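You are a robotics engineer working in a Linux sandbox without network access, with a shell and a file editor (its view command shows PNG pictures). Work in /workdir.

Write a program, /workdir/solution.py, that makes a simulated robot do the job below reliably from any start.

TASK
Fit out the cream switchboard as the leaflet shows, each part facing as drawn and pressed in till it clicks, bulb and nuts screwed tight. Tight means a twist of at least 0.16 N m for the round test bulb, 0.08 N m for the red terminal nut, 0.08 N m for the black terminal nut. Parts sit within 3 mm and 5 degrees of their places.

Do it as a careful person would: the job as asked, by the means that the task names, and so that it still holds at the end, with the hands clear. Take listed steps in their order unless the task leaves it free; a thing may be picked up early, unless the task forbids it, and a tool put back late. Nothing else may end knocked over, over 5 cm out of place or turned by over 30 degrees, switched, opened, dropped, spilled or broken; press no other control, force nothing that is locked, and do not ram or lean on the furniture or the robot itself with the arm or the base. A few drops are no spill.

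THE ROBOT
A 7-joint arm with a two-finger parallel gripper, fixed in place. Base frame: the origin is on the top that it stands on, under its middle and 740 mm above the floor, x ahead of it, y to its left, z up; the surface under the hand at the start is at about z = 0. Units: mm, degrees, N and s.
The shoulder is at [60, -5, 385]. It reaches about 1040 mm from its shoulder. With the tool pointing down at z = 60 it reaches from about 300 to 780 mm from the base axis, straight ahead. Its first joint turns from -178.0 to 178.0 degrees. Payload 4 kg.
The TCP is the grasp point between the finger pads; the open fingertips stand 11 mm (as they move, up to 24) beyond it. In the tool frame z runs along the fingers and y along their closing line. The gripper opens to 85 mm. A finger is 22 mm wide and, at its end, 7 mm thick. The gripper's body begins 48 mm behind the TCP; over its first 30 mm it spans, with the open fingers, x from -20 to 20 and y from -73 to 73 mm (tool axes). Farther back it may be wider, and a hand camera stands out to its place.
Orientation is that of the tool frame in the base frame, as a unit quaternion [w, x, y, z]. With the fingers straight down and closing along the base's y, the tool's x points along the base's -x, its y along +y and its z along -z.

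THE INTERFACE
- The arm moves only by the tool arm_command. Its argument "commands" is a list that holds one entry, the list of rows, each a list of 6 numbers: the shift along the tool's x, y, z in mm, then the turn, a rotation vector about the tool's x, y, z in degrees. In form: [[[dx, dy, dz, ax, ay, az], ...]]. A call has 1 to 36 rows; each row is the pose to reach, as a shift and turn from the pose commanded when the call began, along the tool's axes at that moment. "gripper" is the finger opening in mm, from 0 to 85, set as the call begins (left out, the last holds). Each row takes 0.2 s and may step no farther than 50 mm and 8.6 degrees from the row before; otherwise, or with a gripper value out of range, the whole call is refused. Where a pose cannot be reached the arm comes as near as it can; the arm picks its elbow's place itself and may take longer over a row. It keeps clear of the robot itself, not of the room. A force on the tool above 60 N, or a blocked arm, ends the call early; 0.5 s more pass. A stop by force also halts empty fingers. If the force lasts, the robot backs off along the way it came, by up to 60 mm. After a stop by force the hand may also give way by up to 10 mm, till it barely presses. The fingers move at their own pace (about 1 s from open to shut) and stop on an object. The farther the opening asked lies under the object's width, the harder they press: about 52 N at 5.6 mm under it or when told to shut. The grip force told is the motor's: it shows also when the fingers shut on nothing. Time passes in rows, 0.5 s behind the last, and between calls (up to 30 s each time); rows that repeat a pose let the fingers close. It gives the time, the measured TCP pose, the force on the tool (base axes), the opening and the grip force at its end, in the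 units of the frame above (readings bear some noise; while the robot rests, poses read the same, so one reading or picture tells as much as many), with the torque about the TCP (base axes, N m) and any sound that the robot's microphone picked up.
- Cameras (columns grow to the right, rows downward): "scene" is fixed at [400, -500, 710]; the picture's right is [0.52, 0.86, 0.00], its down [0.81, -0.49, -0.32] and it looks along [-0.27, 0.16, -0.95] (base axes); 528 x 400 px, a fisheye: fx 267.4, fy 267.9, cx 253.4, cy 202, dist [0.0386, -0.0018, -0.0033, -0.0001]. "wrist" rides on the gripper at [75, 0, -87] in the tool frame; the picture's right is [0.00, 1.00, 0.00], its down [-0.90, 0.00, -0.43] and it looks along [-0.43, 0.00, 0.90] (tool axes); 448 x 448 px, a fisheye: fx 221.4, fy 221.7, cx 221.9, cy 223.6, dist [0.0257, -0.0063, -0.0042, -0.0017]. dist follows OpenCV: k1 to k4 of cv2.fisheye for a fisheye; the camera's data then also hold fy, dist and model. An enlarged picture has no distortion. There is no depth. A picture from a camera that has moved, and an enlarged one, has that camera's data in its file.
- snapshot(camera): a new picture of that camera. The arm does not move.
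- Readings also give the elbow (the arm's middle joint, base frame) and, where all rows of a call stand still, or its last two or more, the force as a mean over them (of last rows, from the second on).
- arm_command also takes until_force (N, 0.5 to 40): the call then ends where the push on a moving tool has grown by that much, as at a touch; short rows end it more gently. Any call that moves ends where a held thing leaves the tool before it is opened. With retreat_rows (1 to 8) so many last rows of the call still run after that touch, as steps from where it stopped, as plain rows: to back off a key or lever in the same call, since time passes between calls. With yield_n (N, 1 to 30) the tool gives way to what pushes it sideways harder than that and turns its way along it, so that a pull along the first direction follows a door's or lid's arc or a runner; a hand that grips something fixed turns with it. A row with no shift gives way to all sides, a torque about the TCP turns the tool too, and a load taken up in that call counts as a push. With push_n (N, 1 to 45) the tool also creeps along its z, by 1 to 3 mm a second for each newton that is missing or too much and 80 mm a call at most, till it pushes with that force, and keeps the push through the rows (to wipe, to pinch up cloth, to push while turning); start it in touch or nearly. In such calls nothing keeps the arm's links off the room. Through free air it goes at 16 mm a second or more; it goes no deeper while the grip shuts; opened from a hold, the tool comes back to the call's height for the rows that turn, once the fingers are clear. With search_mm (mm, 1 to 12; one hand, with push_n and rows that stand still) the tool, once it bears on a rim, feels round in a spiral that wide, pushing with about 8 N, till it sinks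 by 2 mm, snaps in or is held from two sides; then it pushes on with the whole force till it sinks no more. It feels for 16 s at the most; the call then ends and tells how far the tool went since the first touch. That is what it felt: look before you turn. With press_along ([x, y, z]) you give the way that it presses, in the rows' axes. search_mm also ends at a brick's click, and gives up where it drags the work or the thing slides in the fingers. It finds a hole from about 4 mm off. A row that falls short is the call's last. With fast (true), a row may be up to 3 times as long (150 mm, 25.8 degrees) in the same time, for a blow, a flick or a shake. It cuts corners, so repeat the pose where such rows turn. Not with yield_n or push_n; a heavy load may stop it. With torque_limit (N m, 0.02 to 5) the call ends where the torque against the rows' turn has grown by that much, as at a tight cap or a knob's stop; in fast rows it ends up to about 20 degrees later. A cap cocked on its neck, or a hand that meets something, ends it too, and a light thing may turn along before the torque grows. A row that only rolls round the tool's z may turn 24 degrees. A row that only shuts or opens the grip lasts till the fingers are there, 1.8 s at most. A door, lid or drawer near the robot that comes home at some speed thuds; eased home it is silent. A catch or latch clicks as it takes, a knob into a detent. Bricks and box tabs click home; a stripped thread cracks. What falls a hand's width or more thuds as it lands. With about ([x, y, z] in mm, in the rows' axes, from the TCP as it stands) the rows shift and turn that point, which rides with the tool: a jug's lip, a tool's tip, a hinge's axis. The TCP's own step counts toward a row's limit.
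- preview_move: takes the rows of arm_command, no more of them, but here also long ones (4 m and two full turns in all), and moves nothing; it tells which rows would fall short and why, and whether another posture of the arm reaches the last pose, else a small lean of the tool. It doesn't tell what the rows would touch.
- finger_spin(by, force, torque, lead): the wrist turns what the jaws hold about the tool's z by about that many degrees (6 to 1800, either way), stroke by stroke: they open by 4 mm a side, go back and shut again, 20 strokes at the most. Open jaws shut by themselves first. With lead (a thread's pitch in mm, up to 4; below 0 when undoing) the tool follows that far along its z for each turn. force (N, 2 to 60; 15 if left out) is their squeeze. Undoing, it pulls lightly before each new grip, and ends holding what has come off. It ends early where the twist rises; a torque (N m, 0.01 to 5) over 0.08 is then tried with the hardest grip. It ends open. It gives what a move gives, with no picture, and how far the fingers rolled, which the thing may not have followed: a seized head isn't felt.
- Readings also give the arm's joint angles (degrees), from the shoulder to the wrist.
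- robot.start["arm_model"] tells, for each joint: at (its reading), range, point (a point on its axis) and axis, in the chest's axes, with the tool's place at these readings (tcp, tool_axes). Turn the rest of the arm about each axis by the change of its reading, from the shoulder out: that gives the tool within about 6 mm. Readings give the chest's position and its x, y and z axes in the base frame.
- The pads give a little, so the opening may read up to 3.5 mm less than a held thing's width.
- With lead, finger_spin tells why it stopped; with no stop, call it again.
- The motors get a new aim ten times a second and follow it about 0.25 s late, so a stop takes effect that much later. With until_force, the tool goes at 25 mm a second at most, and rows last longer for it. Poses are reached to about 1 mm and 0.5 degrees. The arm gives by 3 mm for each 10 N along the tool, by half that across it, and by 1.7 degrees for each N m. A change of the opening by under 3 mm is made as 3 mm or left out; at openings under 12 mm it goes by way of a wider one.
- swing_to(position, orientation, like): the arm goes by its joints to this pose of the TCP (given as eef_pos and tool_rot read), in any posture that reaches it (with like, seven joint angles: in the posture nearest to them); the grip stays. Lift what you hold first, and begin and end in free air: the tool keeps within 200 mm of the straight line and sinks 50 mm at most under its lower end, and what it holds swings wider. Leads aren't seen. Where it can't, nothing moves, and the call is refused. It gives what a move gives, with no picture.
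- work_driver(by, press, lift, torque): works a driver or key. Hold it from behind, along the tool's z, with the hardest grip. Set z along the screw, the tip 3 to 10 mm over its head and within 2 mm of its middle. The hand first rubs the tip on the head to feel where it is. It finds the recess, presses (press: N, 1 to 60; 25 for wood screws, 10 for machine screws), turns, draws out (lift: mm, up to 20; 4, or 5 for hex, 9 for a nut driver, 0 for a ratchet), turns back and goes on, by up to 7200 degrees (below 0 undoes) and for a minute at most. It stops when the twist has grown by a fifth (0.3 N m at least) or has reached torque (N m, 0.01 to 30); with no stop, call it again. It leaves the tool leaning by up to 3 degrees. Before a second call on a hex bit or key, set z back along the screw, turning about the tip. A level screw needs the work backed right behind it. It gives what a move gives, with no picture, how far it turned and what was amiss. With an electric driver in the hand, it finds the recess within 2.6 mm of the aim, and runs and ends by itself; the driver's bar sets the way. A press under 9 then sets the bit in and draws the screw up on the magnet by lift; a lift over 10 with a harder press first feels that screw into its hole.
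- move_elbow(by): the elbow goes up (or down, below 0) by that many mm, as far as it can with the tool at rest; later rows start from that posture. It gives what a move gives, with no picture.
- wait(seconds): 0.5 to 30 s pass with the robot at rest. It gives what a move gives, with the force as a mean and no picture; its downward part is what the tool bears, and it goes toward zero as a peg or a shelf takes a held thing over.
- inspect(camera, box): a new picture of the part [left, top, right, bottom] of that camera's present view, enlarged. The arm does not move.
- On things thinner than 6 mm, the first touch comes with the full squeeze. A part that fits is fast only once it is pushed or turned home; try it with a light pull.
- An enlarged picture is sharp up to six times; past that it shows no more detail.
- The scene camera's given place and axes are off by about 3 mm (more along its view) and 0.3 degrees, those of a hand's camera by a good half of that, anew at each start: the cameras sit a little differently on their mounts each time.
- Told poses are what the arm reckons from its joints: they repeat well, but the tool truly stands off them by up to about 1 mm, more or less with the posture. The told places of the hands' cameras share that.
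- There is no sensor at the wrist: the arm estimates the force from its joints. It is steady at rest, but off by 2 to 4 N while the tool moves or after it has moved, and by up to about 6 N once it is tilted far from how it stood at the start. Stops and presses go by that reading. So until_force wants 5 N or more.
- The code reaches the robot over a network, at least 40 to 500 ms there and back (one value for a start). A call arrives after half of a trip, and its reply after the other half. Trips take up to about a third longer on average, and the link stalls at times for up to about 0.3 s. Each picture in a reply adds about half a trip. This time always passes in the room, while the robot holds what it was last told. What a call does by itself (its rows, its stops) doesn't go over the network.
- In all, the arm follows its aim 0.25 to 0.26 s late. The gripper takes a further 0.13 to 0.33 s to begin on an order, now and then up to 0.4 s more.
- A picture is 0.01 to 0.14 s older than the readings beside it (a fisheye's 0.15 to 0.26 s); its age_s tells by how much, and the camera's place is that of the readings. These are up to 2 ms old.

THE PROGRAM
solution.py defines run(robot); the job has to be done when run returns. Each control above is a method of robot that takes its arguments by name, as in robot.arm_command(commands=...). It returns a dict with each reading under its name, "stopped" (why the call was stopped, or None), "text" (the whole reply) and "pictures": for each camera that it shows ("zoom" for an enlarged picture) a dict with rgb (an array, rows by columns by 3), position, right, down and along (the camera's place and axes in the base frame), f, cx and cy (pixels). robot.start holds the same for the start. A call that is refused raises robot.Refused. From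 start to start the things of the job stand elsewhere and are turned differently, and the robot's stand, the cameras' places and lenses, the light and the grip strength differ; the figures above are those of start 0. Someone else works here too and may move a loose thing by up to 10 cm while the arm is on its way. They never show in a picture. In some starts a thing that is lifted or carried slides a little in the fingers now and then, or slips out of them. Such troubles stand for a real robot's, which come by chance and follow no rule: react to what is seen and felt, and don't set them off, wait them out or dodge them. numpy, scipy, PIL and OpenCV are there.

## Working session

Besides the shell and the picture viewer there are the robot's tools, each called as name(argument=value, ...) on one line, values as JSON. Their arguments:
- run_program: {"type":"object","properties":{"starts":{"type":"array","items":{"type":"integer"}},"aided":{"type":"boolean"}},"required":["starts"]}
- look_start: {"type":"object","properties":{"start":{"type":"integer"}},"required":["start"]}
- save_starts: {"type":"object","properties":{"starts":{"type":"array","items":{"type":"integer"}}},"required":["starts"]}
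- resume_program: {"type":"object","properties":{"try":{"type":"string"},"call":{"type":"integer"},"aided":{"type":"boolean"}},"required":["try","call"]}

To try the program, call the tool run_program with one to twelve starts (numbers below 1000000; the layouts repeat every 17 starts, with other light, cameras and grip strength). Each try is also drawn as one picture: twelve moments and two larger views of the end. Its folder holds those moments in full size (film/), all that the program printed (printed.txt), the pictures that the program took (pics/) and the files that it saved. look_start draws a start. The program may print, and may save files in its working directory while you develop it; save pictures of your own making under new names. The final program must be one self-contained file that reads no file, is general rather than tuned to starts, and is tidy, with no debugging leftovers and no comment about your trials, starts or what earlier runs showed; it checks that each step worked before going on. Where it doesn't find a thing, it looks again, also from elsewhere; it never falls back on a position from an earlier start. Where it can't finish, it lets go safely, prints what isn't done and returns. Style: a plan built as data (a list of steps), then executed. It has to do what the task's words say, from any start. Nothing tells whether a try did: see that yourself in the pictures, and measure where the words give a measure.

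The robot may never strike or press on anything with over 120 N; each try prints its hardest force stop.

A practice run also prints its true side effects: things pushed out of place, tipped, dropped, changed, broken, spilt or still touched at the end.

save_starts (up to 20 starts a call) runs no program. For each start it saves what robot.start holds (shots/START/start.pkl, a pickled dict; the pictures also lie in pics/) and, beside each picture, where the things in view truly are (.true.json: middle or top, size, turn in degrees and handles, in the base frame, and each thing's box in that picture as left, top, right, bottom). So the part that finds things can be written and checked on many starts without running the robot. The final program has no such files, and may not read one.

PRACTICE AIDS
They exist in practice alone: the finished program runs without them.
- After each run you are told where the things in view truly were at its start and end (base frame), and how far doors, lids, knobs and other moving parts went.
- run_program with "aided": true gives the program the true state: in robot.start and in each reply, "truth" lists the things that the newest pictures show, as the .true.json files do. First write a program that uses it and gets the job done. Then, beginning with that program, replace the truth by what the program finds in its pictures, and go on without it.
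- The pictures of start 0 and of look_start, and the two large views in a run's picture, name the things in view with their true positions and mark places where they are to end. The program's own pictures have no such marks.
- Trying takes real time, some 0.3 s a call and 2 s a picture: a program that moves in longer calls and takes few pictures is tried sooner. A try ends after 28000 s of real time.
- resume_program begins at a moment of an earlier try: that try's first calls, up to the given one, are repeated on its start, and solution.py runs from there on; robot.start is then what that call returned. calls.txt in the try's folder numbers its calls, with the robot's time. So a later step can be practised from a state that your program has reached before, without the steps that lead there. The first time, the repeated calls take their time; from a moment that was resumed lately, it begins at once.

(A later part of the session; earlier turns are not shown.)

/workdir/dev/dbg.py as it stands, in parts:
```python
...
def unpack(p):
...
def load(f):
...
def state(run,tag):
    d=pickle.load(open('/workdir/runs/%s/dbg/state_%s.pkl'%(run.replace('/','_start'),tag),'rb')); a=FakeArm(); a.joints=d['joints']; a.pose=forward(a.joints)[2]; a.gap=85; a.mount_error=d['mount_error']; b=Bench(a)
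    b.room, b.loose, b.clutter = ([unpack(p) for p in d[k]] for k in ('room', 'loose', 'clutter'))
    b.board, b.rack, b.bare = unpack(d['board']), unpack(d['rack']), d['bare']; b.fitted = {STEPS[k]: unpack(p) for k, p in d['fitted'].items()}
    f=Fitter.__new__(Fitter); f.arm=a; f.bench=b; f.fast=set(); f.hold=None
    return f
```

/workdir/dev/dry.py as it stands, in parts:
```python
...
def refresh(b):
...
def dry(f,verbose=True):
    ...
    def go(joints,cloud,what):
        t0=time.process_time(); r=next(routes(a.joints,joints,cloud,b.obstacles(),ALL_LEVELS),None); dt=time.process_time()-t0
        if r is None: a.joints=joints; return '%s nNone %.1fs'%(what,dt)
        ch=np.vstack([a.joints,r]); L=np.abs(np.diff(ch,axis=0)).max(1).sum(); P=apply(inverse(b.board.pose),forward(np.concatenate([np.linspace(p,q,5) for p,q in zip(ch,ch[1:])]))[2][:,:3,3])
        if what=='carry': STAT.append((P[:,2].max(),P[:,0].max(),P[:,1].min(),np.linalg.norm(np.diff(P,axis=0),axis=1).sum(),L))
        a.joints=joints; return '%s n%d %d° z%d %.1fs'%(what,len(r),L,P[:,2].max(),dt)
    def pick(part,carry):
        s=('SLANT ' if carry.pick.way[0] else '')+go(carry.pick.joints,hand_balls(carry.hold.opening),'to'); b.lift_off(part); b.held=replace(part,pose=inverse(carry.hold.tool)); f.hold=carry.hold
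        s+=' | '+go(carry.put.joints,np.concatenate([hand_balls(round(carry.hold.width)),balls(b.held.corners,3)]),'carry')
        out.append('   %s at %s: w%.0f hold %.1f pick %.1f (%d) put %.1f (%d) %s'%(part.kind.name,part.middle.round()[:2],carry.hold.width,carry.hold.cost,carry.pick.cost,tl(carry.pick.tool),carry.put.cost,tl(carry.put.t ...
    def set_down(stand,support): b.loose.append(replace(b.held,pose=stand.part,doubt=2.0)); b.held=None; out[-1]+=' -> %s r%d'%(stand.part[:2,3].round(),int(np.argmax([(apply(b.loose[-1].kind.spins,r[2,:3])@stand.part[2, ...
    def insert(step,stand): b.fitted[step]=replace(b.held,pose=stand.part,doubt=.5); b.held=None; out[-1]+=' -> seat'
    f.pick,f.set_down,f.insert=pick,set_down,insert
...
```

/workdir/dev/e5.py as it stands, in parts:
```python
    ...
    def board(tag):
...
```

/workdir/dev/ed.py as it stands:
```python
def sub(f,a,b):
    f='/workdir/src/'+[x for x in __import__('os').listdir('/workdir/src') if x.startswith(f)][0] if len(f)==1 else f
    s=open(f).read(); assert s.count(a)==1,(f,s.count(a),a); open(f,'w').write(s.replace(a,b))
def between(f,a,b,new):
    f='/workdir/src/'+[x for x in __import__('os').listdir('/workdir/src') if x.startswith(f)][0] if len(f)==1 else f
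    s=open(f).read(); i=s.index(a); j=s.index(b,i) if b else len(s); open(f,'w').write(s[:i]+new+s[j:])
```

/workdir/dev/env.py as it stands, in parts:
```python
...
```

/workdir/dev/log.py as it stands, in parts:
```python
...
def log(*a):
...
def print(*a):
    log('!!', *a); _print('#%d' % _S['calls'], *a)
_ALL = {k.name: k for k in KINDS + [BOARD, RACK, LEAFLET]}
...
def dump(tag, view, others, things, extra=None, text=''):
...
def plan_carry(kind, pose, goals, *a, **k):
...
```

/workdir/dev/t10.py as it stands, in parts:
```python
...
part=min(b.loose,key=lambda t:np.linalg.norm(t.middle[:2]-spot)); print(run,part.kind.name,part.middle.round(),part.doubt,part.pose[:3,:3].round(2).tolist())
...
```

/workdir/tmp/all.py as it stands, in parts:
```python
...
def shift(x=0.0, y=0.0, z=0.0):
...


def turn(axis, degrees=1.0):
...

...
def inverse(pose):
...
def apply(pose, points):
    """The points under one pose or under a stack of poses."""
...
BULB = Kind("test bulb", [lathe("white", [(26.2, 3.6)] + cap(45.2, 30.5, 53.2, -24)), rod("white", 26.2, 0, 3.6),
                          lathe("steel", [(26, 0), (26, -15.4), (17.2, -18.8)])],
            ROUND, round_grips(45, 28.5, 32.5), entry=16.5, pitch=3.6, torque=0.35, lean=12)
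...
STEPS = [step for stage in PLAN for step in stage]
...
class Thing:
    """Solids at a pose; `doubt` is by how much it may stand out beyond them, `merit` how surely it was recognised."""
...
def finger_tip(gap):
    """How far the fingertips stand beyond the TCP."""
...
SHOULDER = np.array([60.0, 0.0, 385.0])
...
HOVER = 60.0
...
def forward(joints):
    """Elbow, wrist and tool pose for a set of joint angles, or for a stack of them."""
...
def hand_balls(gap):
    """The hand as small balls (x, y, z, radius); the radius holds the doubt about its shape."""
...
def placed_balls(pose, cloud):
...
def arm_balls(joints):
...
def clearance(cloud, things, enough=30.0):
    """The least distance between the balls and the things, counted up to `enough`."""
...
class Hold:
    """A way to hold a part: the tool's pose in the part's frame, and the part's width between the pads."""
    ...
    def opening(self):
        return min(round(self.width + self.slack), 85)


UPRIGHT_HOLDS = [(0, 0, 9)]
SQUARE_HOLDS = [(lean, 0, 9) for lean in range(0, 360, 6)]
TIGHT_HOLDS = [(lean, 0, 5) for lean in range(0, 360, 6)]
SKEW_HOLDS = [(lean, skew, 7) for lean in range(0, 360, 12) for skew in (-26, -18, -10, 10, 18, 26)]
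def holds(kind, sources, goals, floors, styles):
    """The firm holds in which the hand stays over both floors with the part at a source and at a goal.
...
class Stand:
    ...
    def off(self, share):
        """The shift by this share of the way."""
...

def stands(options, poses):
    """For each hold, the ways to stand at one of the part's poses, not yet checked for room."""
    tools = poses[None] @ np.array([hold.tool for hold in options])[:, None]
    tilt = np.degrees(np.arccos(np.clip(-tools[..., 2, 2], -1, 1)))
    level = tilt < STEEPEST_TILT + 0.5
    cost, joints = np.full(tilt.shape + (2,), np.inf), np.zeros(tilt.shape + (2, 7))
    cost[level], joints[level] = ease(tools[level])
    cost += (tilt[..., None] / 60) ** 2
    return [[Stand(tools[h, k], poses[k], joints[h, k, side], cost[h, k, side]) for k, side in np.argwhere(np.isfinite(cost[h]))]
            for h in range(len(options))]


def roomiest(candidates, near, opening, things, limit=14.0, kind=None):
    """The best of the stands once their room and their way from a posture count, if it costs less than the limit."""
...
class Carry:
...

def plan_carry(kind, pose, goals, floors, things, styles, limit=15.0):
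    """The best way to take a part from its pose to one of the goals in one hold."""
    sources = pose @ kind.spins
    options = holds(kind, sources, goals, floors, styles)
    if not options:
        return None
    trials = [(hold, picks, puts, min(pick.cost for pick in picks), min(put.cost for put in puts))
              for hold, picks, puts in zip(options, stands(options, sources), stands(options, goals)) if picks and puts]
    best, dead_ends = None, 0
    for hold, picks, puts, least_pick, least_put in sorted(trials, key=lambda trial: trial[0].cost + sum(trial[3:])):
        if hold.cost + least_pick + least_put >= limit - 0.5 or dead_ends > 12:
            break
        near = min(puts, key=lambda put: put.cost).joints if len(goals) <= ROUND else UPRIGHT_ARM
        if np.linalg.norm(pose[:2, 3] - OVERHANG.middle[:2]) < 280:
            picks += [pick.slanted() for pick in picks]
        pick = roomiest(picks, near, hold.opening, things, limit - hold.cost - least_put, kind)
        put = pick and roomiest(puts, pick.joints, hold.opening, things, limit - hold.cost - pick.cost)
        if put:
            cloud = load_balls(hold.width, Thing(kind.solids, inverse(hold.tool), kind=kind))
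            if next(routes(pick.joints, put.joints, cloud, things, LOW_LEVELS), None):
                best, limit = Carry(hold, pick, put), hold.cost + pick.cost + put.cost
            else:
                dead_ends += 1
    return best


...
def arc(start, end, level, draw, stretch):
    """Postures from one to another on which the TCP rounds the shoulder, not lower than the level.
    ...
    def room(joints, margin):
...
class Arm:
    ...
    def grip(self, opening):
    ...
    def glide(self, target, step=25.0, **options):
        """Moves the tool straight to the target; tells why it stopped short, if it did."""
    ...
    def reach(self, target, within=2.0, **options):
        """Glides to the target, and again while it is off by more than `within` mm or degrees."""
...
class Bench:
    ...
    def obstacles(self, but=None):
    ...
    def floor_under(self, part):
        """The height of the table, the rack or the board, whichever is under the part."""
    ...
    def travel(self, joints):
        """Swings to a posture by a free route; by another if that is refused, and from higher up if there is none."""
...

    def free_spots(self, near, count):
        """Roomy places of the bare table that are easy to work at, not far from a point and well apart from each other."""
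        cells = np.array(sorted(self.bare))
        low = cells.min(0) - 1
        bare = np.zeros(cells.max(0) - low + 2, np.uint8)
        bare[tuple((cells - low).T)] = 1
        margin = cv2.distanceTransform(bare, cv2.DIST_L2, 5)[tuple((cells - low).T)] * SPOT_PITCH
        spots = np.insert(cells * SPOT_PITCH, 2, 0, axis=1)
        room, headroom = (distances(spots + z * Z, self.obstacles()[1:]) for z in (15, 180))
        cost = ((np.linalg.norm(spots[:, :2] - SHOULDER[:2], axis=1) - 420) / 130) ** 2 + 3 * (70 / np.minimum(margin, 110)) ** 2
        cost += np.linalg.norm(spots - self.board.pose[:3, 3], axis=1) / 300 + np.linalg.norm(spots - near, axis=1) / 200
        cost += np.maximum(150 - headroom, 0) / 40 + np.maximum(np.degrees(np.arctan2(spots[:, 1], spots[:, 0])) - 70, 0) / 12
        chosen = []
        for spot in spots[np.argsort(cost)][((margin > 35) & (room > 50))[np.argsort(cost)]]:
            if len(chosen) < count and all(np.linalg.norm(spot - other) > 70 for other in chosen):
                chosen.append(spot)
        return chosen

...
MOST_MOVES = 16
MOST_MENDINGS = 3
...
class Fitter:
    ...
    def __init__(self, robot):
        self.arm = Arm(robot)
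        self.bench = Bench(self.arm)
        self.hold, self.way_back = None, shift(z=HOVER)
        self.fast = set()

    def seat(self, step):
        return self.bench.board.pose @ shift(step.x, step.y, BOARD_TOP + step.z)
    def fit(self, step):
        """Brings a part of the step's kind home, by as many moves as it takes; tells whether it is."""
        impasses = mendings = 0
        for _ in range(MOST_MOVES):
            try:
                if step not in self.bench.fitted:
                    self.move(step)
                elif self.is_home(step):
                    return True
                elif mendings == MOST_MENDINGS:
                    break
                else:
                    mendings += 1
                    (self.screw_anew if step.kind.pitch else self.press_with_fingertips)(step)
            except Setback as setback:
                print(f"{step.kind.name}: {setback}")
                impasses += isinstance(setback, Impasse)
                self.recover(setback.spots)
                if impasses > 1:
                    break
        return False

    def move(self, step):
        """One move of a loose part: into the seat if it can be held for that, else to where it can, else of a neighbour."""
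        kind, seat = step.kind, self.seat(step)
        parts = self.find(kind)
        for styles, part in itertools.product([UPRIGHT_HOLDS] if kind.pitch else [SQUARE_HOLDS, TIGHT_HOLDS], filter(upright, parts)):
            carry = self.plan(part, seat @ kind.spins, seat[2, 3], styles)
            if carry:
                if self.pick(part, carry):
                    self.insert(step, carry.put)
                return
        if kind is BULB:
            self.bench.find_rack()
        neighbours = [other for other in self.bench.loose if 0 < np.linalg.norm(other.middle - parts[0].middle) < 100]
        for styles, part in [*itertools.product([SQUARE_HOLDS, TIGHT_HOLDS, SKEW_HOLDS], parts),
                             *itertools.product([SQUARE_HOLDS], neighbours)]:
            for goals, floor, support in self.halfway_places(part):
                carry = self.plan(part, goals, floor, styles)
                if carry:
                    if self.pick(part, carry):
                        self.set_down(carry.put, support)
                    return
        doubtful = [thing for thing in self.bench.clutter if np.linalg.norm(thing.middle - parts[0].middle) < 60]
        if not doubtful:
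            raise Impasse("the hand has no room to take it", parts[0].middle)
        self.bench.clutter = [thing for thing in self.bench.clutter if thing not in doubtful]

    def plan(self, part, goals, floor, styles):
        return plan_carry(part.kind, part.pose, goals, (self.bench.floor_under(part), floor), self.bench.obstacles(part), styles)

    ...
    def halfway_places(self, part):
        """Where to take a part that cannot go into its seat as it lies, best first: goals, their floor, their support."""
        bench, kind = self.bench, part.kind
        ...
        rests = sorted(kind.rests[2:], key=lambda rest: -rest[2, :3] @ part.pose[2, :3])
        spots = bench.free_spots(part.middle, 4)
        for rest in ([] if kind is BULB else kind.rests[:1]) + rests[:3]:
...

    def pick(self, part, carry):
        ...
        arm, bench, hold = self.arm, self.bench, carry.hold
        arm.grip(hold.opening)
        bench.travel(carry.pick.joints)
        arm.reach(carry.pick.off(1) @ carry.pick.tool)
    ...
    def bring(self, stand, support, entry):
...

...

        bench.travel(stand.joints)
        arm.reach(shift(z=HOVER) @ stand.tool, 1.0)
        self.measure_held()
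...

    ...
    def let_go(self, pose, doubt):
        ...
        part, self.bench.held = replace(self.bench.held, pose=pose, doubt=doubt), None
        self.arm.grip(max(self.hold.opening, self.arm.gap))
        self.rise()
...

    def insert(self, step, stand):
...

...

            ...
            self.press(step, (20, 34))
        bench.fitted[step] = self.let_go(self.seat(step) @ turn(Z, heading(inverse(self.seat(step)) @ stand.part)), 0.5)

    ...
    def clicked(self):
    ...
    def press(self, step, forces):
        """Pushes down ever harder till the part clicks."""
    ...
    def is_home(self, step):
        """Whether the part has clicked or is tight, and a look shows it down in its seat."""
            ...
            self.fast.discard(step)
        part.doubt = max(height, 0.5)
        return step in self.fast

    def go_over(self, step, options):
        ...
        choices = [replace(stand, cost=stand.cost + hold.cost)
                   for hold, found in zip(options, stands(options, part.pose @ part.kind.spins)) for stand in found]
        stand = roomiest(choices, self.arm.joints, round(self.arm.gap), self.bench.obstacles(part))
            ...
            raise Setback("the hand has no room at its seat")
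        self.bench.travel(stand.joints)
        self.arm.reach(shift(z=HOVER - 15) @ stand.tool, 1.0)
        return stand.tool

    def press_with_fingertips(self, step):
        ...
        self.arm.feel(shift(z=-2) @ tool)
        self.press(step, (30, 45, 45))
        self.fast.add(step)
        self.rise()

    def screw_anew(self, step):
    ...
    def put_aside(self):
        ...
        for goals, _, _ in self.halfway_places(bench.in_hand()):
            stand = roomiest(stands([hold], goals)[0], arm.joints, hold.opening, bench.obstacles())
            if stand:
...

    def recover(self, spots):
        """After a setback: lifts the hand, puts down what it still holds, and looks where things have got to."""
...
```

```bash
cd /workdir/dev; export OMP_NUM_THREADS=1 OPENBLAS_NUM_THREADS=1; cat > t16.py <<'EOF'
# why can't seat k be reached: t16.py RUN/START k
from dry import *
f=state(sys.argv[1],'explored'); refresh(f.bench); b=f.bench; k=int(sys.argv[2]); step=STEPS[k]
b.loose=[]
for s in STEPS[:k]: b.fitted[s]=Thing(s.kind.solids,f.seat(s),.5,s.kind)
seat=f.seat(step); kind=step.kind; th=b.obstacles(); print('seat',seat[:3,3].round(), 'r',np.linalg.norm(seat[:2,3]-SHOULDER[:2]))
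src=(shift(100,-400,14))@kind.spins
for styles in (SQUARE_HOLDS,TIGHT_HOLDS):
    opts=holds(kind,src,seat@kind.spins,(0,seat[2,3]),styles)
    for hold,puts in zip(opts,stands(opts,seat@kind.spins)):
        for p in sorted(puts,key=lambda p:p.cost)[:1]:
            c=hand_balls(hold.opening); res=[]
            for share in (0,.5,1):
                pb=placed_balls(p.off(share)@p.tool,c); r=[clearance(pb,[t],10) for t in th]; j=int(np.argmin(r)); res.append('%.1f %s'%(r[j],th[j].kind.name[:6] if th[j].kind else th[j].solids[0].paint))
            zb=inverse(b.board.pose)[:3,:3]@p.tool[:3,:3]
            if hold.cost+p.cost<9: print('w%d s%d hold %.1f put %.1f'%(hold.width,hold.slack,hold.cost,p.cost),'z',zb[:,2].round(2),'cam',zb[:,0].round(1),res,'arm %.0f'%clearance(arm_balls(p.joints),th,10))
EOF
python3 t16.py 033/11 8 | awk '{k=$1 $2 $8 $9 $10 $12 $13; if(!s[k]++)print}' | head -70
```

```text
seat [ 152. -154.   45.] r 179.1395391293408
w54 s9 hold 3.7 put 0.7 z [-0.5   0.   -0.87] cam [-0.9  0.   0.5] ['-9.5 robot', '-4.1 robot', '7.2 robot'] arm 10
w54 s9 hold 3.7 put 0.7 z [-0.5   0.   -0.87] cam [ 0.9 -0.  -0.5] ['-9.5 robot', '-4.4 robot', '7.2 robot'] arm 10
w54 s9 hold 3.9 put 0.5 z [-0.59  0.   -0.81] cam [-0.8  0.   0.6] ['-7.7 robot', '-4.5 robot', '7.2 robot'] arm 10
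w54 s9 hold 3.9 put 0.5 z [-0.59  0.   -0.81] cam [ 0.8 -0.  -0.6] ['-8.2 robot', '-4.0 robot', '7.2 robot'] arm 10
w54 s9 hold 4.0 put 0.6 z [-0.67  0.   -0.74] cam [-0.7  0.   0.7] ['-8.0 robot', '-4.3 robot', '7.0 robot'] arm 10
w54 s9 hold 4.0 put 0.6 z [-0.67  0.   -0.74] cam [ 0.7  0.  -0.7] ['-7.1 robot', '-3.9 robot', '7.0 robot'] arm 10
w54 s9 hold 4.0 put 0.8 z [-0.74  0.   -0.67] cam [-0.7  0.   0.7] ['-6.2 robot', '-4.2 robot', '7.1 robot'] arm 10
w54 s9 hold 4.0 put 0.8 z [-0.74  0.   -0.67] cam [ 0.7 -0.  -0.7] ['-5.8 robot', '-4.0 robot', '7.1 robot'] arm 10
w54 s9 hold 4.0 put 1.0 z [-0.81  0.   -0.59] cam [-0.6  0.   0.8] ['-6.0 robot', '-3.8 robot', '6.7 robot'] arm 10
w54 s9 hold 4.0 put 0.9 z [-0.81  0.   -0.59] cam [ 0.6 -0.  -0.8] ['-6.0 robot', '-4.7 robot', '6.7 robot'] arm 10
w54 s9 hold 3.9 put 1.2 z [-0.87  0.   -0.5 ] cam [-0.5  0.   0.9] ['-4.4 robot', '-4.2 robot', '6.5 robot'] arm 10
w54 s9 hold 3.9 put 1.1 z [-0.87  0.   -0.5 ] cam [ 0.5  0.  -0.9] ['-4.4 robot', '-4.4 robot', '6.5 robot'] arm 10
w54 s9 hold 3.7 put 1.5 z [-0.91  0.   -0.41] cam [-0.4  0.   0.9] ['-3.4 switch', '-4.2 robot', '6.5 robot'] arm 10
w54 s9 hold 3.7 put 1.3 z [-0.91  0.   -0.41] cam [ 0.4  0.  -0.9] ['-1.7 robot', '-4.4 robot', '6.5 robot'] arm 10
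w54 s9 hold 3.7 put 1.3 z [ 0.91 -0.   -0.41] cam [-0.4  0.  -0.9] ['-22.5 switch', '-2.6 robot', '6.5 robot'] arm 10
w54 s9 hold 3.7 put 1.3 z [ 0.91 -0.   -0.41] cam [0.4 0.  0.9] ['-3.4 switch', '-2.6 robot', '6.5 robot'] arm 10
w54 s9 hold 3.9 put 1.1 z [ 0.87 -0.   -0.5 ] cam [-0.5  0.  -0.9] ['-18.0 switch', '-2.8 robot', '6.5 robot'] arm 10
w54 s9 hold 4.0 put 0.9 z [ 0.81 -0.   -0.59] cam [-0.6  0.  -0.8] ['-4.8 switch', '-3.0 robot', '6.7 robot'] arm 10
w54 s9 hold 4.0 put 0.9 z [ 0.81 -0.   -0.59] cam [ 0.6 -0.   0.8] ['0.6 robot', '-3.0 robot', '6.7 robot'] arm 10
w54 s9 hold 4.0 put 1.1 z [ 0.74 -0.   -0.67] cam [-0.7  0.  -0.7] ['-1.8 robot', '-3.4 robot', '7.1 robot'] arm 10
w54 s9 hold 4.0 put 1.1 z [ 0.74 -0.   -0.67] cam [0.7 0.  0.7] ['-1.8 robot', '-3.3 robot', '7.1 robot'] arm 10
w23 s9 hold 3.0 put 0.9 z [ 0.   -0.31 -0.95] cam [-0.  -1.   0.3] ['-1.5 piano ', '10.0 table', '10.0 table'] arm 10
w23 s9 hold 3.4 put 1.0 z [ 0.   -0.41 -0.91] cam [ 0.  -0.9  0.4] ['-1.5 piano ', '10.0 table', '10.0 table'] arm 10
w23 s9 hold 3.4 put 0.3 z [ 0.   -0.41 -0.91] cam [-0.   0.9 -0.4] ['-1.7 piano ', '10.0 table', '10.0 table'] arm 10
w23 s9 hold 3.7 put 1.4 z [ 0.   -0.5  -0.87] cam [ 0.  -0.9  0.5] ['-1.5 piano ', '10.0 table', '10.0 table'] arm 10
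w23 s9 hold 3.7 put 0.4 z [ 0.   -0.5  -0.87] cam [-0.   0.9 -0.5] ['-1.7 piano ', '10.0 table', '10.0 table'] arm 10
w23 s9 hold 3.9 put 1.7 z [ 0.   -0.59 -0.81] cam [ 0.  -0.8  0.6] ['-1.5 piano ', '10.0 table', '10.0 table'] arm 10
w23 s9 hold 3.9 put 0.5 z [ 0.   -0.59 -0.81] cam [-0.   0.8 -0.6] ['-1.6 piano ', '10.0 table', '10.0 table'] arm 10
w23 s9 hold 4.1 put 1.8 z [ 0.   -0.67 -0.74] cam [ 0.  -0.7  0.7] ['-1.5 piano ', '10.0 table', '10.0 table'] arm 10
w23 s9 hold 4.1 put 0.6 z [ 0.   -0.67 -0.74] cam [-0.   0.7 -0.7] ['-1.6 piano ', '10.0 table', '10.0 table'] arm 10
w23 s9 hold 4.1 put 2.0 z [-0.   -0.74 -0.67] cam [ 0.  -0.7  0.7] ['-1.9 piano ', '10.0 table', '10.0 table'] arm 10
w23 s9 hold 4.1 put 0.7 z [-0.   -0.74 -0.67] cam [-0.   0.7 -0.7] ['-2.0 piano ', '10.0 table', '10.0 table'] arm 10
w23 s9 hold 4.1 put 2.2 z [-0.   -0.81 -0.59] cam [-0.  -0.6  0.8] ['-2.0 piano ', '10.0 table', '10.0 table'] arm 10
w23 s9 hold 4.1 put 0.9 z [-0.   -0.81 -0.59] cam [-0.   0.6 -0.8] ['-2.3 switch', '10.0 table', '10.0 table'] arm 10
w23 s9 hold 4.0 put 2.5 z [-0.   -0.87 -0.5 ] cam [-0.  -0.5  0.9] ['-6.1 black ', '10.0 table', '10.0 table'] arm 10
w23 s9 hold 3.8 put 2.8 z [ 0.   -0.91 -0.41] cam [-0.  -0.4  0.9] ['-12.0 black ', '10.0 table', '10.0 table'] arm 10
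w54 s5 hold 3.7 put 0.7 z [-0.5   0.   -0.87] cam [-0.9  0.   0.5] ['-8.5 robot', '-3.0 robot', '6.3 robot'] arm 10
w54 s5 hold 3.7 put 0.7 z [-0.5   0.   -0.87] cam [ 0.9 -0.  -0.5] ['-8.5 robot', '-2.9 robot', '6.3 robot'] arm 10
w54 s5 hold 3.9 put 0.5 z [-0.59  0.   -0.81] cam [-0.8  0.   0.6] ['-8.5 robot', '-2.9 robot', '6.4 robot'] arm 10
w54 s5 hold 3.9 put 0.5 z [-0.59  0.   -0.81] cam [ 0.8 -0.  -0.6] ['-8.5 robot', '-2.9 robot', '6.4 robot'] arm 10
w54 s5 hold 4.0 put 0.6 z [-0.67  0.   -0.74] cam [-0.7  0.   0.7] ['-7.0 robot', '-3.3 robot', '6.3 robot'] arm 10
w54 s5 hold 4.0 put 0.6 z [-0.67  0.   -0.74] cam [ 0.7  0.  -0.7] ['-7.0 robot', '-3.0 robot', '6.3 robot'] arm 10
w54 s5 hold 4.0 put 0.8 z [-0.74  0.   -0.67] cam [-0.7  0.   0.7] ['-6.5 robot', '-3.0 robot', '6.5 robot'] arm 10
w54 s5 hold 4.0 put 0.8 z [-0.74  0.   -0.67] cam [ 0.7 -0.  -0.7] ['-6.5 robot', '-3.0 robot', '6.5 robot'] arm 10
w54 s5 hold 4.0 put 1.0 z [-0.81  0.   -0.59] cam [-0.6  0.   0.8] ['-5.1 robot', '-3.0 robot', '6.1 robot'] arm 10
w54 s5 hold 4.0 put 0.9 z [-0.81  0.   -0.59] cam [ 0.6 -0.  -0.8] ['-5.1 robot', '-3.0 robot', '6.1 robot'] arm 10
w54 s5 hold 3.9 put 1.2 z [-0.87  0.   -0.5 ] cam [-0.5  0.   0.9] ['-3.5 robot', '-3.0 robot', '6.8 robot'] arm 10
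w54 s5 hold 3.9 put 1.1 z [-0.87  0.   -0.5 ] cam [ 0.5  0.  -0.9] ['-3.5 robot', '-3.2 robot', '6.8 robot'] arm 10
w54 s5 hold 3.7 put 1.5 z [-0.91  0.   -0.41] cam [-0.4  0.   0.9] ['-3.4 switch', '-3.3 robot', '7.4 robot'] arm 10
w54 s5 hold 3.7 put 1.3 z [-0.91  0.   -0.41] cam [ 0.4  0.  -0.9] ['-0.9 robot', '-3.3 robot', '7.4 robot'] arm 10
w54 s5 hold 3.7 put 1.3 z [ 0.91 -0.   -0.41] cam [-0.4  0.  -0.9] ['-22.5 switch', '-1.5 robot', '6.1 robot'] arm 10
w54 s5 hold 3.7 put 1.3 z [ 0.91 -0.   -0.41] cam [0.4 0.  0.9] ['-3.4 switch', '-1.5 robot', '6.1 robot'] arm 10
w54 s5 hold 3.9 put 1.1 z [ 0.87 -0.   -0.5 ] cam [-0.5  0.  -0.9] ['-18.0 switch', '-1.9 robot', '6.0 robot'] arm 10
w54 s5 hold 4.0 put 0.9 z [ 0.81 -0.   -0.59] cam [-0.6  0.  -0.8] ['-4.8 switch', '-1.6 robot', '6.1 robot'] arm 10
w54 s5 hold 4.0 put 0.9 z [ 0.81 -0.   -0.59] cam [ 0.6 -0.   0.8] ['1.5 robot', '-1.1 robot', '6.1 robot'] arm 10
w54 s5 hold 4.0 put 1.1 z [ 0.74 -0.   -0.67] cam [-0.7  0.  -0.7] ['-0.9 robot', '-1.9 robot', '6.5 robot'] arm 10
w54 s5 hold 4.0 put 1.1 z [ 0.74 -0.   -0.67] cam [0.7 0.  0.7] ['-0.9 robot', '-2.1 robot', '6.5 robot'] arm 10
w23 s5 hold 3.0 put 0.9 z [ 0.   -0.31 -0.95] cam [-0.  -1.   0.3] ['0.5 piano ', '10.0 table', '10.0 table'] arm 10
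w23 s5 hold 3.4 put 1.0 z [ 0.   -0.41 -0.91] cam [ 0.  -0.9  0.4] ['0.5 piano ', '10.0 table', '10.0 table'] arm 10
w23 s5 hold 3.4 put 0.3 z [ 0.   -0.41 -0.91] cam [-0.   0.9 -0.4] ['0.5 piano ', '10.0 table', '10.0 table'] arm 10
w23 s5 hold 3.7 put 1.4 z [ 0.   -0.5  -0.87] cam [ 0.  -0.9  0.5] ['0.4 piano ', '10.0 table', '10.0 table'] arm 10
w23 s5 hold 3.7 put 0.4 z [ 0.   -0.5  -0.87] cam [-0.   0.9 -0.5] ['0.5 piano ', '10.0 table', '10.0 table'] arm 10
w23 s5 hold 3.9 put 1.7 z [ 0.   -0.59 -0.81] cam [ 0.  -0.8  0.6] ['0.4 piano ', '10.0 table', '10.0 table'] arm 10
w23 s5 hold 3.9 put 0.5 z [ 0.   -0.59 -0.81] cam [-0.   0.8 -0.6] ['0.5 piano ', '10.0 table', '10.0 table'] arm 10
w23 s5 hold 4.1 put 1.8 z [ 0.   -0.67 -0.74] cam [ 0.  -0.7  0.7] ['0.2 piano ', '10.0 table', '10.0 table'] arm 10
w23 s5 hold 4.1 put 0.6 z [ 0.   -0.67 -0.74] cam [-0.   0.7 -0.7] ['0.5 piano ', '10.0 table', '10.0 table'] arm 10
w23 s5 hold 4.1 put 2.0 z [-0.   -0.74 -0.67] cam [ 0.  -0.7  0.7] ['-0.7 piano ', '10.0 table', '10.0 table'] arm 10
w23 s5 hold 4.1 put 0.7 z [-0.   -0.74 -0.67] cam [-0.   0.7 -0.7] ['-0.2 piano ', '10.0 table', '10.0 table'] arm 10
w23 s5 hold 4.1 put 2.2 z [-0.   -0.81 -0.59] cam [-0.  -0.6  0.8] ['-1.0 piano ', '10.0 table', '10.0 table'] arm 10
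```

```bash
cd /workdir/dev; export OMP_NUM_THREADS=1 OPENBLAS_NUM_THREADS=1; python3 - <<'EOF'
from ed import *
sub('d','''        return min(round(self.width + self.slack), 85)
''','''        return min(round(self.width + self.slack), 85)

    @property
    def release(self):
        return self.opening - 2
''')
sub('d','roomiest(puts, pick.joints, hold.opening, things,','roomiest(puts, pick.joints, hold.release, things,')
sub('g','self.arm.grip(max(self.hold.opening, self.arm.gap))','self.arm.grip(max(self.hold.release, self.arm.gap))')
sub('g','arm.joints, hold.opening, bench.obstacles())','arm.joints, hold.release, bench.obstacles())')
sub('g','@ stand.part)), 0.5)','@ stand.part)), 0.0)')
sub('g','''        part.doubt = max(height, 0.5)
        return step in self.fast''','''        part.doubt = 0.0 if step in self.fast else max(height, 0.0)
        return step in self.fast''')
between('g','        spots = bench.free_spots(part.middle, 4)','    def pick(','''        near, wide = bench.free_spots(part.middle, 4, 70), bench.free_spots(part.middle, 6, 170)[1:]
        standing = [] if kind is BULB else [(kind.rests[0], near), (kind.rests[0], wide)]
        for rest, spots in standing + [(rest, wide or near) for rest in rests[:3]]:
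            goals = [shift(*spot) @ turn(Z, yaw) @ rest for spot in spots for yaw in range(0, 360, 30)]
            if goals:
                yield np.array(goals), 0.0, None

''')
sub('f','def free_spots(self, near, count):','def free_spots(self, near, count, apart):')
sub('f','np.linalg.norm(spot - other) > 70','np.linalg.norm(spot - other) > apart')
sub('/workdir/dev/dry.py','pose=stand.part,doubt=.5','pose=stand.part,doubt=0.')
EOF
cat t10.py; grep -B3 -A3 FAIL ../tmp/e4.txt | cut -c1-150
```

```text
from dbg import *
np.set_printoptions(suppress=True,linewidth=200)
run,tag,spot=sys.argv[1],sys.argv[2],tuple(map(float,sys.argv[3].split(',')))
f=state(run,tag); b=f.bench; b.room[1]=Thing(ROBOT,np.eye(4))
part=min(b.loose,key=lambda t:np.linalg.norm(t.middle[:2]-spot)); print(run,part.kind.name,part.middle.round(),part.doubt,part.pose[:3,:3].round(2).tolist())
if len(sys.argv)>4: b.loose=[part]
names=['table','robot','walls','leaflet','board','rack']
for nm,sl in (('sq',SQUARE_HOLDS),('skew',SKEW_HOLDS)):
    src=part.pose@part.kind.spins; op=holds(part.kind,src,src,(0,0),sl); res=[]
    for h,st in zip(op,stands(op,src)):
        if not st: continue
        s=min(st,key=lambda s:s.cost); ob=b.obstacles(part)
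        c=[clearance(placed_balls(s.tool,hand_balls(h.opening)),[t],10) for t in ob]; k=int(np.argmin(c))
        res.append((round(min(c),1),names[k] if k<6 else (ob[k].kind.name if ob[k].kind else 'clutter'),round(h.cost,1),round(s.cost,1),round(h.width),round(angle(s.tool[:3,2],-Z)),s.tool[:3,2].round(1).tolist(),s.tool[:3,1].round(1).tolist(),round(crowding(s,h.opening,ob,part.kind),1),round(crowding(s.slanted(),h.opening,ob,part.kind),1)))
    print(nm,len(op),len(res)); [print('  ',*r) for r in sorted(res,reverse=True)[:6]]
   piano switch at [  30. -310.]: w54 hold 4.3 pick 1.0 (36) put 2.1 (36) to n4 101° z99 0.3s | carry n5 83° z135 0.5s -> seat (4s)
   piano switch at [ -30. -370.]: w54 hold 2.6 pick 1.5 (30) put 1.7 (60) to n7 172° z129 0.4s | carry n4 90° z89 0.3s -> [  50. -340.] r0 (11s)
   piano switch at [  50. -340.]: w54 hold 4.0 pick 1.1 (30) put 2.1 (30) to n4 106° z99 0.3s | carry n7 122° z135 0.6s -> seat (3s)
   FAIL piano switch the hand has no room to take it (15s)
   pilot lamp at [556. 229.]: w54 hold 2.6 pick 1.0 (30) put 2.0 (60) to n3 70° z130 0.2s | carry n4 128° z89 0.3s -> [470. 340.] r0 (9s)
   pilot lamp at [470. 340.]: w54 hold 2.5 pick 0.5 (12) put 2.0 (12) to n4 119° z99 0.3s | carry n3 64° z130 0.2s -> seat (3s)
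   fuse base at [747.  55.]: w58 hold 2.1 pick 1.2 (18) put 1.8 (18) to n3 154° z130 0.4s | carry n4 156° z135 0.7s -> seat (8s)
```

```bash
cd /workdir/dev; export OMP_NUM_THREADS=1 OPENBLAS_NUM_THREADS=1; sed -i "s/(('sq',SQUARE_HOLDS),('skew',SKEW_HOLDS))/(('tight',TIGHT_HOLDS),('skew',SKEW_HOLDS))/" t10.py; python3 t10.py 030/8 explored 137,-174; grep -E "_rec " ../runs/030_start8/log.txt | grep -E "\[ *13[0-9]\.[0-9] +-17" | head; python3 - <<'EOF'
from dbg import *
f=state('030/8','explored'); b=f.bench
print(apply(inverse(b.board.pose),[137,-174,0]), apply(inverse(b.board.pose),[121,-130,0]))
EOF
```

```text
030/8 piano switch [ 139. -174.   11.] 2.0 [[0.0, 0.62, 0.78], [0.0, -0.78, 0.62], [1.0, -0.0, -0.0]]
tight 184 92
   0.1 board 2.4 0.6 54 42 [0.5, 0.4, -0.7] [0.6, -0.8, -0.0] inf inf
   -0.3 board 2.5 0.5 54 36 [0.5, 0.4, -0.8] [0.6, -0.8, -0.0] inf inf
   -0.3 board 2.5 0.5 54 36 [0.5, 0.4, -0.8] [-0.6, 0.8, 0.0] inf inf
   -0.8 board 2.5 0.7 54 48 [0.6, 0.5, -0.7] [0.6, -0.8, -0.0] inf inf
   -0.9 board 2.6 0.5 54 30 [0.4, 0.3, -0.9] [0.6, -0.8, -0.0] inf inf
   -0.9 board 2.6 0.5 54 30 [0.4, 0.3, -0.9] [-0.6, 0.8, 0.0] inf inf
skew 200 120
   0.0 board 7.0 0.8 55 43 [0.4, 0.5, -0.7] [0.7, -0.7, -0.1] inf inf
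   -0.2 board 6.6 0.5 55 31 [0.3, 0.4, -0.9] [0.7, -0.7, -0.2] inf inf
   -0.2 board 6.6 0.4 55 31 [0.3, 0.4, -0.9] [-0.7, 0.7, 0.2] inf inf
   -0.3 board 6.0 1.2 55 55 [0.5, 0.6, -0.6] [0.7, -0.7, -0.1] inf inf
   -2.7 board 4.8 1.2 55 55 [0.5, 0.6, -0.6] [0.7, -0.7, -0.1] inf inf
   -3.1 board 5.3 0.8 55 43 [0.4, 0.5, -0.7] [0.7, -0.7, -0.1] inf inf
   100 #58 dbg/016_rec piano switch r2 [ 139.4 -173.8   11.5] p0.87 e0.79 s0.84 x0.00 ok
  1168 #603 dbg/157_rec piano switch r2 [ 138.4 -173.3   11.5] p0.89 e0.85 s0.97 x0.08 ok
[ 1.78205138e+02 -4.90389958e+01  1.22150048e-01] [ 1.58582398e+02 -9.15472076e+01  1.22219187e-01]
```

```bash
cd /workdir/dev; export OMP_NUM_THREADS=1 OPENBLAS_NUM_THREADS=1; python3 - <<'EOF'
from ed import *
between('d','        deepest = tips[cost.argmin(), 1]','    return found','''        offsets = tips - tips[cost.argmin()]
        choices = [offsets[:, 1] < np.inf, offsets[:, 1] < -2.5]
        if styles is TIGHT_HOLDS:
            choices += [offsets[:, 1] < -6, offsets[:, 0] < -4, offsets[:, 0] > 4]
        for k in {np.where(choice, cost, np.inf).argmin() for choice in choices if (cost[choice] < 6).any()}:
            tool = axes @ shift(tips[k, 0], 0, tips[k, 1] - finger_tip(grip.width))
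            found += [Hold(tool @ turn(Z, spin), grip.width + abs(skew) / 10, cost[k] + abs(skew) / 10 + grip.cost, slack)
                      for spin in (0, 180)]
''')
EOF
python3 t10.py 030/8 explored 137,-174 | head -8
```

```text
030/8 piano switch [ 139. -174.   11.] 2.0 [[0.0, 0.62, 0.78], [0.0, -0.78, 0.62], [1.0, -0.0, -0.0]]
tight 416 208
   2.9 black socket 3.5 0.8 54 48 [0.6, 0.5, -0.7] [0.6, -0.8, -0.0] 1.5 1.5
   2.8 board 3.6 0.6 54 42 [0.5, 0.4, -0.7] [0.6, -0.8, -0.0] 1.6 1.6
   2.7 board 3.1 0.5 54 36 [0.5, 0.4, -0.8] [0.6, -0.8, -0.0] 1.6 1.6
   2.7 board 3.1 0.5 54 36 [0.5, 0.4, -0.8] [-0.6, 0.8, 0.0] 1.6 1.6
   2.5 board 2.9 0.5 54 30 [0.4, 0.3, -0.9] [0.6, -0.8, -0.0] 4.3 1.8
   2.5 board 2.9 0.5 54 30 [0.4, 0.3, -0.9] [-0.6, 0.8, 0.0] 4.3 1.8
```

```bash
cd /workdir/dev; export OMP_NUM_THREADS=1 OPENBLAS_NUM_THREADS=1; python3 - <<'EOF'
from ed import *
sub('d','''def stands(options, poses):
    """For each hold, the ways to stand at one of the part's poses, not yet checked for room."""''','''def stands(options, poses, shunned=()):
    """For each hold, the ways to stand at one of the part's poses, not yet checked for room.

    Tool poses near the shunned ones cost more.
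    """''')
sub('d','''    cost += (tilt[..., None] / 60) ** 2
''','''    cost += (tilt[..., None] / 60) ** 2
    for tool in shunned:
        cost += 2.0 * np.all(np.abs(tools - tool) < (0.3, 0.3, 0.3, 15), (-1, -2))[..., None]
''')
sub('d','def plan_carry(kind, pose, goals, floors, things, styles, limit=15.0):','def plan_carry(kind, pose, goals, floors, things, styles, shunned, limit=15.0):')
sub('d','''              for hold, picks, puts in zip(options, stands(options, sources), stands(options, goals)) if picks and puts]''',
'''              for hold, picks, puts in zip(options, stands(options, sources, shunned), stands(options, goals, shunned))
              if picks and puts]''')
sub('g','''        self.fast = set()
''','''        self.fast = set()
        self.aim, self.shunned = None, []
''')
sub('g','''        return plan_carry(part.kind, part.pose, goals, (self.bench.floor_under(part), floor), self.bench.obstacles(part), styles)''',
'''        floors = self.bench.floor_under(part), floor
        return plan_carry(part.kind, part.pose, goals, floors, self.bench.obstacles(part), styles, self.shunned)''')
between('g','        impasses = mendings = 0','    def move(','''        impasses = mendings = 0
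        self.shunned = []
        for _ in range(MOST_MOVES):
            self.aim = None
            try:
                if step not in self.bench.fitted:
                    self.move(step)
                elif self.is_home(step):
                    return True
                elif mendings == MOST_MENDINGS:
                    break
                else:
                    mendings += 1
                    (self.screw_anew if step.kind.pitch else self.press_with_fingertips)(step)
            except Exception as trouble:
                print(f"{step.kind.name}: {trouble}")
                impasses += isinstance(trouble, Impasse)
                self.shunned += [self.aim] if self.aim is not None else []
                self.recover(getattr(trouble, "spots", []))
                if impasses > 1:
                    break
        return False

''')
sub('g','''        arm.grip(hold.opening)
        bench.travel(carry.pick.joints)''','''        self.aim = carry.pick.tool
        arm.grip(hold.opening)
        bench.travel(carry.pick.joints)''')
sub('g','''        bench.travel(stand.joints)
        arm.reach(shift(z=HOVER) @ stand.tool, 1.0)''','''        self.aim = stand.tool
        bench.travel(stand.joints)
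        arm.reach(shift(z=HOVER) @ stand.tool, 1.0)''')
sub('g','''stands(options, part.pose @ part.kind.spins)) for stand in found]''','''stands(options, part.pose @ part.kind.spins, self.shunned))
                   for stand in found]''')
sub('g','''        self.bench.travel(stand.joints)
        self.arm.reach(shift(z=HOVER - 15)''','''        self.shunned.append(stand.tool)
        self.bench.travel(stand.joints)
        self.arm.reach(shift(z=HOVER - 15)''')
sub('g','''        self.press(step, (30, 45, 45))
''','''        self.press(step, (30, 45, 45))
        if not self.clicked():
            self.arm.glide(shift(z=-2.5) @ self.arm.pose, 0.5)
''')
sub('/workdir/dev/log.py',"    log('!!', *a);","""    e = sys.exc_info()[1]
    if e is not None and not isinstance(e, Setback): a += ('BUG', traceback.format_exc()[-700:])
    log('!!', *a);""")
sub('/workdir/dev/dbg.py','f.hold=None','f.hold=None; f.shunned=[]')
EOF
(Q=1 python3 dry.py 033/11; Q=1 python3 dry.py 032/16) > ../tmp/e1.txt 2>&1 & (Q=1 python3 dry.py 030/8;  Q=1 python3 dry.py 032/10) > ../tmp/e2.txt 2>&1; wait; cat ../tmp/e[12].txt | cut -c1-170
```

```text
   main switch at [163.  86.]: w54 hold 4.4 pick 4.2 (54) put 2.9 (54) SLANT to n4 164° z130 0.4s | carry n2 33° z127 0.1s -> seat (3s)
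033/11 moves 31 fails [] cpu 175 z [133. 149. 185.] xmax 455 ymin -268 len 9557 deg 2478
   main switch at [ 89. 255.]: w36 hold 3.7 pick 2.7 (18) put 7.7 (18) SLANT to n3 32° z136 0.1s | carry n5 95° z133 0.3s -> seat (5s)
032/16 moves 39 fails ['pilot lamp loops'] cpu 223 z [133. 150. 231.] xmax 476 ymin -293 len 11865 deg 2659
   piano switch at [  55. -157.]: w31 hold 4.3 pick 2.4 (36) put 1.4 (36) SLANT to n6 110° z132 0.3s | carry n2 24° z89 0.1s -> [-120. -322.] r2 (6s)
030/8 moves 35 fails [] cpu 200 z [129. 147. 185.] xmax 492 ymin -255 len 10464 deg 2877
   black terminal at [ 40. 460.]: w20 hold 1.9 pick 0.4 (0) put 1.5 (0) to nNone 2.9s | carry n3 44° z132 0.6s -> seat (5s)
   red terminal at [ 40. 460.]: w20 hold 1.9 pick 0.4 (0) put 1.4 (0) to nNone 2.9s | carry n3 46° z132 0.6s -> seat (7s)
032/10 moves 33 fails [] cpu 147 z [131. 147. 185.] xmax 482 ymin -287 len 9873 deg 2587
```

```bash
cd /workdir/dev; export OMP_NUM_THREADS=1 OPENBLAS_NUM_THREADS=1; python3 dry.py 032/16 > ../tmp/e1.txt 2>&1 & python3 dry.py 032/10 > ../tmp/e2.txt 2>&1; wait; grep -E "pilot|terminal" ../tmp/e1.txt | cut -c1-170;  grep -E "terminal" ../tmp/e2.txt | cut -c1-170
```

```text
   black terminal at [300. 417.]: w20 hold 2.5 pick 1.5 (30) put 2.1 (60) to n3 153° z129 0.3s | carry n8 163° z135 0.5s -> [-20. 430.] r0 (10s)
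   black terminal at [-20. 430.]: w20 hold 2.2 pick 0.9 (6) put 1.7 (6) to n4 100° z102 1.7s | carry n2 35° z133 0.7s -> seat (6s)
   red terminal at [411. 276.]: w20 hold 1.9 pick 0.8 (0) put 0.5 (0) to n1 52° z133 0.1s | carry n1 8° z90 0.0s -> [434. 210.] r2 (11s)
   red terminal at [430. 210.]: w20 hold 1.9 pick 0.8 (0) put 0.6 (0) to n1 0° z90 0.0s | carry n4 44° z135 0.2s -> [292. 403.] r2 (15s)
   red terminal at [290. 400.]: w20 hold 2.5 pick 2.6 (36) put 2.0 (54) to n3 77° z90 0.2s | carry n5 115° z137 0.4s -> [430. 260.] r0 (12s)
   red terminal at [430. 260.]: w20 hold 1.9 pick 0.2 (0) put 1.2 (0) to n3 88° z101 0.3s | carry n1 10° z132 0.0s -> seat (1s)
   pilot lamp at [198. 608.]: w54 hold 1.9 pick 0.7 (0) put 0.3 (0) to n3 72° z131 0.2s | carry n1 11° z86 0.0s -> [ 70. 598.] r2 (4s)
   pilot lamp at [ 70. 600.]: w54 hold 1.9 pick 0.8 (0) put 0.3 (0) to n1 0° z86 0.0s | carry n1 9° z86 0.0s -> [170. 588.] r2 (3s)
   pilot lamp at [170. 590.]: w54 hold 1.9 pick 0.7 (0) put 0.3 (0) to n1 0° z86 0.0s | carry n1 8° z86 0.0s -> [250. 598.] r2 (3s)
   pilot lamp at [250. 600.]: w54 hold 1.9 pick 0.7 (0) put 0.3 (0) to n1 0° z86 0.0s | carry n1 8° z86 0.0s -> [170. 588.] r2 (3s)
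   pilot lamp at [170. 590.]: w54 hold 1.9 pick 0.7 (0) put 0.3 (0) to n1 0° z86 0.0s | carry n1 8° z86 0.0s -> [250. 598.] r2 (4s)
032/16 moves 39 fails ['pilot lamp loops'] cpu 224 z [133. 150. 231.] xmax 476 ymin -293 len 11865 deg 2659
   black terminal at [210. 559.]: w20 hold 2.5 pick 1.7 (30) put 1.8 (60) to n3 51° z128 0.1s | carry n5 103° z90 0.4s -> [ 40. 460.] r0 (19s)
   black terminal at [ 40. 460.]: w20 hold 1.9 pick 0.4 (0) put 1.5 (0) to nNone 3.0s | carry n3 44° z132 0.6s -> seat (5s)
   red terminal at [162. 496.]: w20 hold 2.5 pick 1.5 (30) put 2.0 (60) to n2 80° z132 0.2s | carry n4 129° z90 0.3s -> [ 40. 460.] r0 (13s)
   red terminal at [ 40. 460.]: w20 hold 1.9 pick 0.4 (0) put 1.4 (0) to nNone 3.0s | carry n3 46° z132 0.5s -> seat (7s)
```

```bash
cd /workdir/dev; export OMP_NUM_THREADS=1 OPENBLAS_NUM_THREADS=1; python3 - <<'EOF'
from ed import *
sub('/workdir/dev/dry.py',"if r is None: a.joints=joints;","if r is None: pickle.dump((a.joints,joints,cloud,[(t.kind.name if t.kind else [(s.paint, s.points, s.bevel) for s in t.solids], t.pose, t.doubt, t.merit) for t in b.obstacles()]),open('/workdir/tmp/noroute_%s_%d.pkl'%(sys.argv[1].replace('/','_'),len(out)),'wb')); a.joints=joints;")
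EOF
timeout 100 python3 dry.py 032/10 | grep -m1 nNone; cat > t15.py <<'EOF'
from dbg import *
np.set_printoptions(suppress=True)
s,e,cloud,th=pickle.load(open(sys.argv[1],'rb')); th=[unpack(t) for t in th]; print(s.round(),e.round())
def rep(q):
    T=forward(q)[2]; out=[]
    for nm,c in (('hand',placed_balls(T,cloud)),('arm',arm_balls(q))):
        r=[clearance(c,[t]) for t in th]; k=int(np.argmin(r)); out.append((r[k],nm+':'+th[k].solids[0].paint))
    return '%s:%.0f(%s)'%(T[:3,3].round().astype(int).tolist(),*min(out))
for shape in [(0,0,0),(0,1,0),(135,1,0),(175,1,0),(230,1,1)]:
    ch=arc(s,e,*shape); print(shape,' '.join(rep(q) for q in ch))
    print('      worst between',[min((rep(q) for q in np.linspace(a,b,8)),key=lambda t:float(t.split(':')[1].split('(')[0])).split(':',1)[1] for a,b in zip(ch,ch[1:])])
EOF
python3 t15.py $(ls ../tmp/noroute_032_10* | head -1)
```

```text
   black terminal at [ 40. 460.]: w20 hold 1.9 pick 0.4 (0) put 1.5 (0) to nNone 2.5s | carry n3 44° z132 0.5s -> seat (5s)
[ 54.  65.   0. 113.  97. -60.  -2.] [ 92.  45.   0. 104.   0.  31.  58.]
(0, 0, 0) [58, 450, 91]:30(arm:table) [52, 453, 94]:26(hand:black) [46, 457, 98]:0(arm:robot) [40, 460, 102]:13(arm:robot)
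      worst between ['21(hand:black)', '0(arm:robot)', '0(arm:robot)']
(0, 1, 0) [58, 450, 91]:30(arm:table) [286, 288, 93]:22(hand:cream) [318, 226, 95]:-8(hand:brown) [318, 226, 97]:-4(hand:brown) [286, 290, 100]:23(hand:brown) [40, 460, 102]:13(arm:robot)
      worst between ['21(hand:cream)', '-8(hand:brown)', '-10(hand:brown)', '-5(hand:brown)', '9(arm:robot)']
(135, 1, 0) [58, 450, 91]:30(arm:table) [58, 450, 135]:30(arm:table) [286, 288, 135]:30(arm:table) [318, 226, 135]:30(arm:table) [318, 226, 135]:30(arm:table) [286, 290, 135]:30(arm:table) [40, 460, 135]:-7(arm:robot) [40, 460, 102]:13(arm:robot)
      worst between ['30(arm:table)', '30(arm:table)', '28(hand:brown)', '28(hand:brown)', '30(arm:table)', '-10(arm:robot)', '-7(arm:robot)']
(175, 1, 0) [58, 450, 91]:30(arm:table) [58, 450, 175]:30(arm:table) [286, 288, 175]:30(arm:table) [345, 239, 184]:30(arm:table) [318, 226, 175]:30(arm:table) [286, 290, 175]:30(arm:table) [40, 460, 175]:-28(arm:robot) [40, 460, 102]:13(arm:robot)
      worst between ['30(arm:table)', '30(arm:table)', '30(arm:table)', '30(arm:table)', '30(arm:table)', '-28(arm:robot)', '-28(arm:robot)']
(230, 1, 1) [58, 450, 91]:30(arm:table) [58, 450, 230]:30(arm:table) [286, 288, 230]:30(arm:table) [323, 231, 233]:30(arm:table) [320, 228, 231]:30(arm:table) [286, 290, 230]:30(arm:table) [40, 460, 230]:-41(arm:robot) [40, 460, 102]:13(arm:robot)
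      worst between ['30(arm:table)', '30(arm:table)', '30(arm:table)', '30(arm:table)', '30(arm:table)', '-41(arm:robot)', '-42(arm:robot)']Traceback (most recent call last):
  File "/workdir/dev/dry.py", line 44, in <module>
    f=state(sys.argv[1],sys.argv[2] if len(sys.argv)>2 else 'explored'); refresh(f.bench); dry(f,not os.environ.get('Q'))
                                                                                           ~~~^^^^^^^^^^^^^^^^^^^^^^^^^^^
  File "/workdir/dev/dry.py", line 38, in dry
    if verbose or 'nNone' in out[-1] or 'SLANT' in out[-1] or 'FAIL' in out[-1]: print(out[-1],flush=True)
                                                                                 ~~~~~^^^^^^^^^^^^^^^^^^^^
BrokenPipeError: [Errno 32] Broken pipe
Exception ignored on flushing sys.stdout:
BrokenPipeError: [Errno 32] Broken pipe
```

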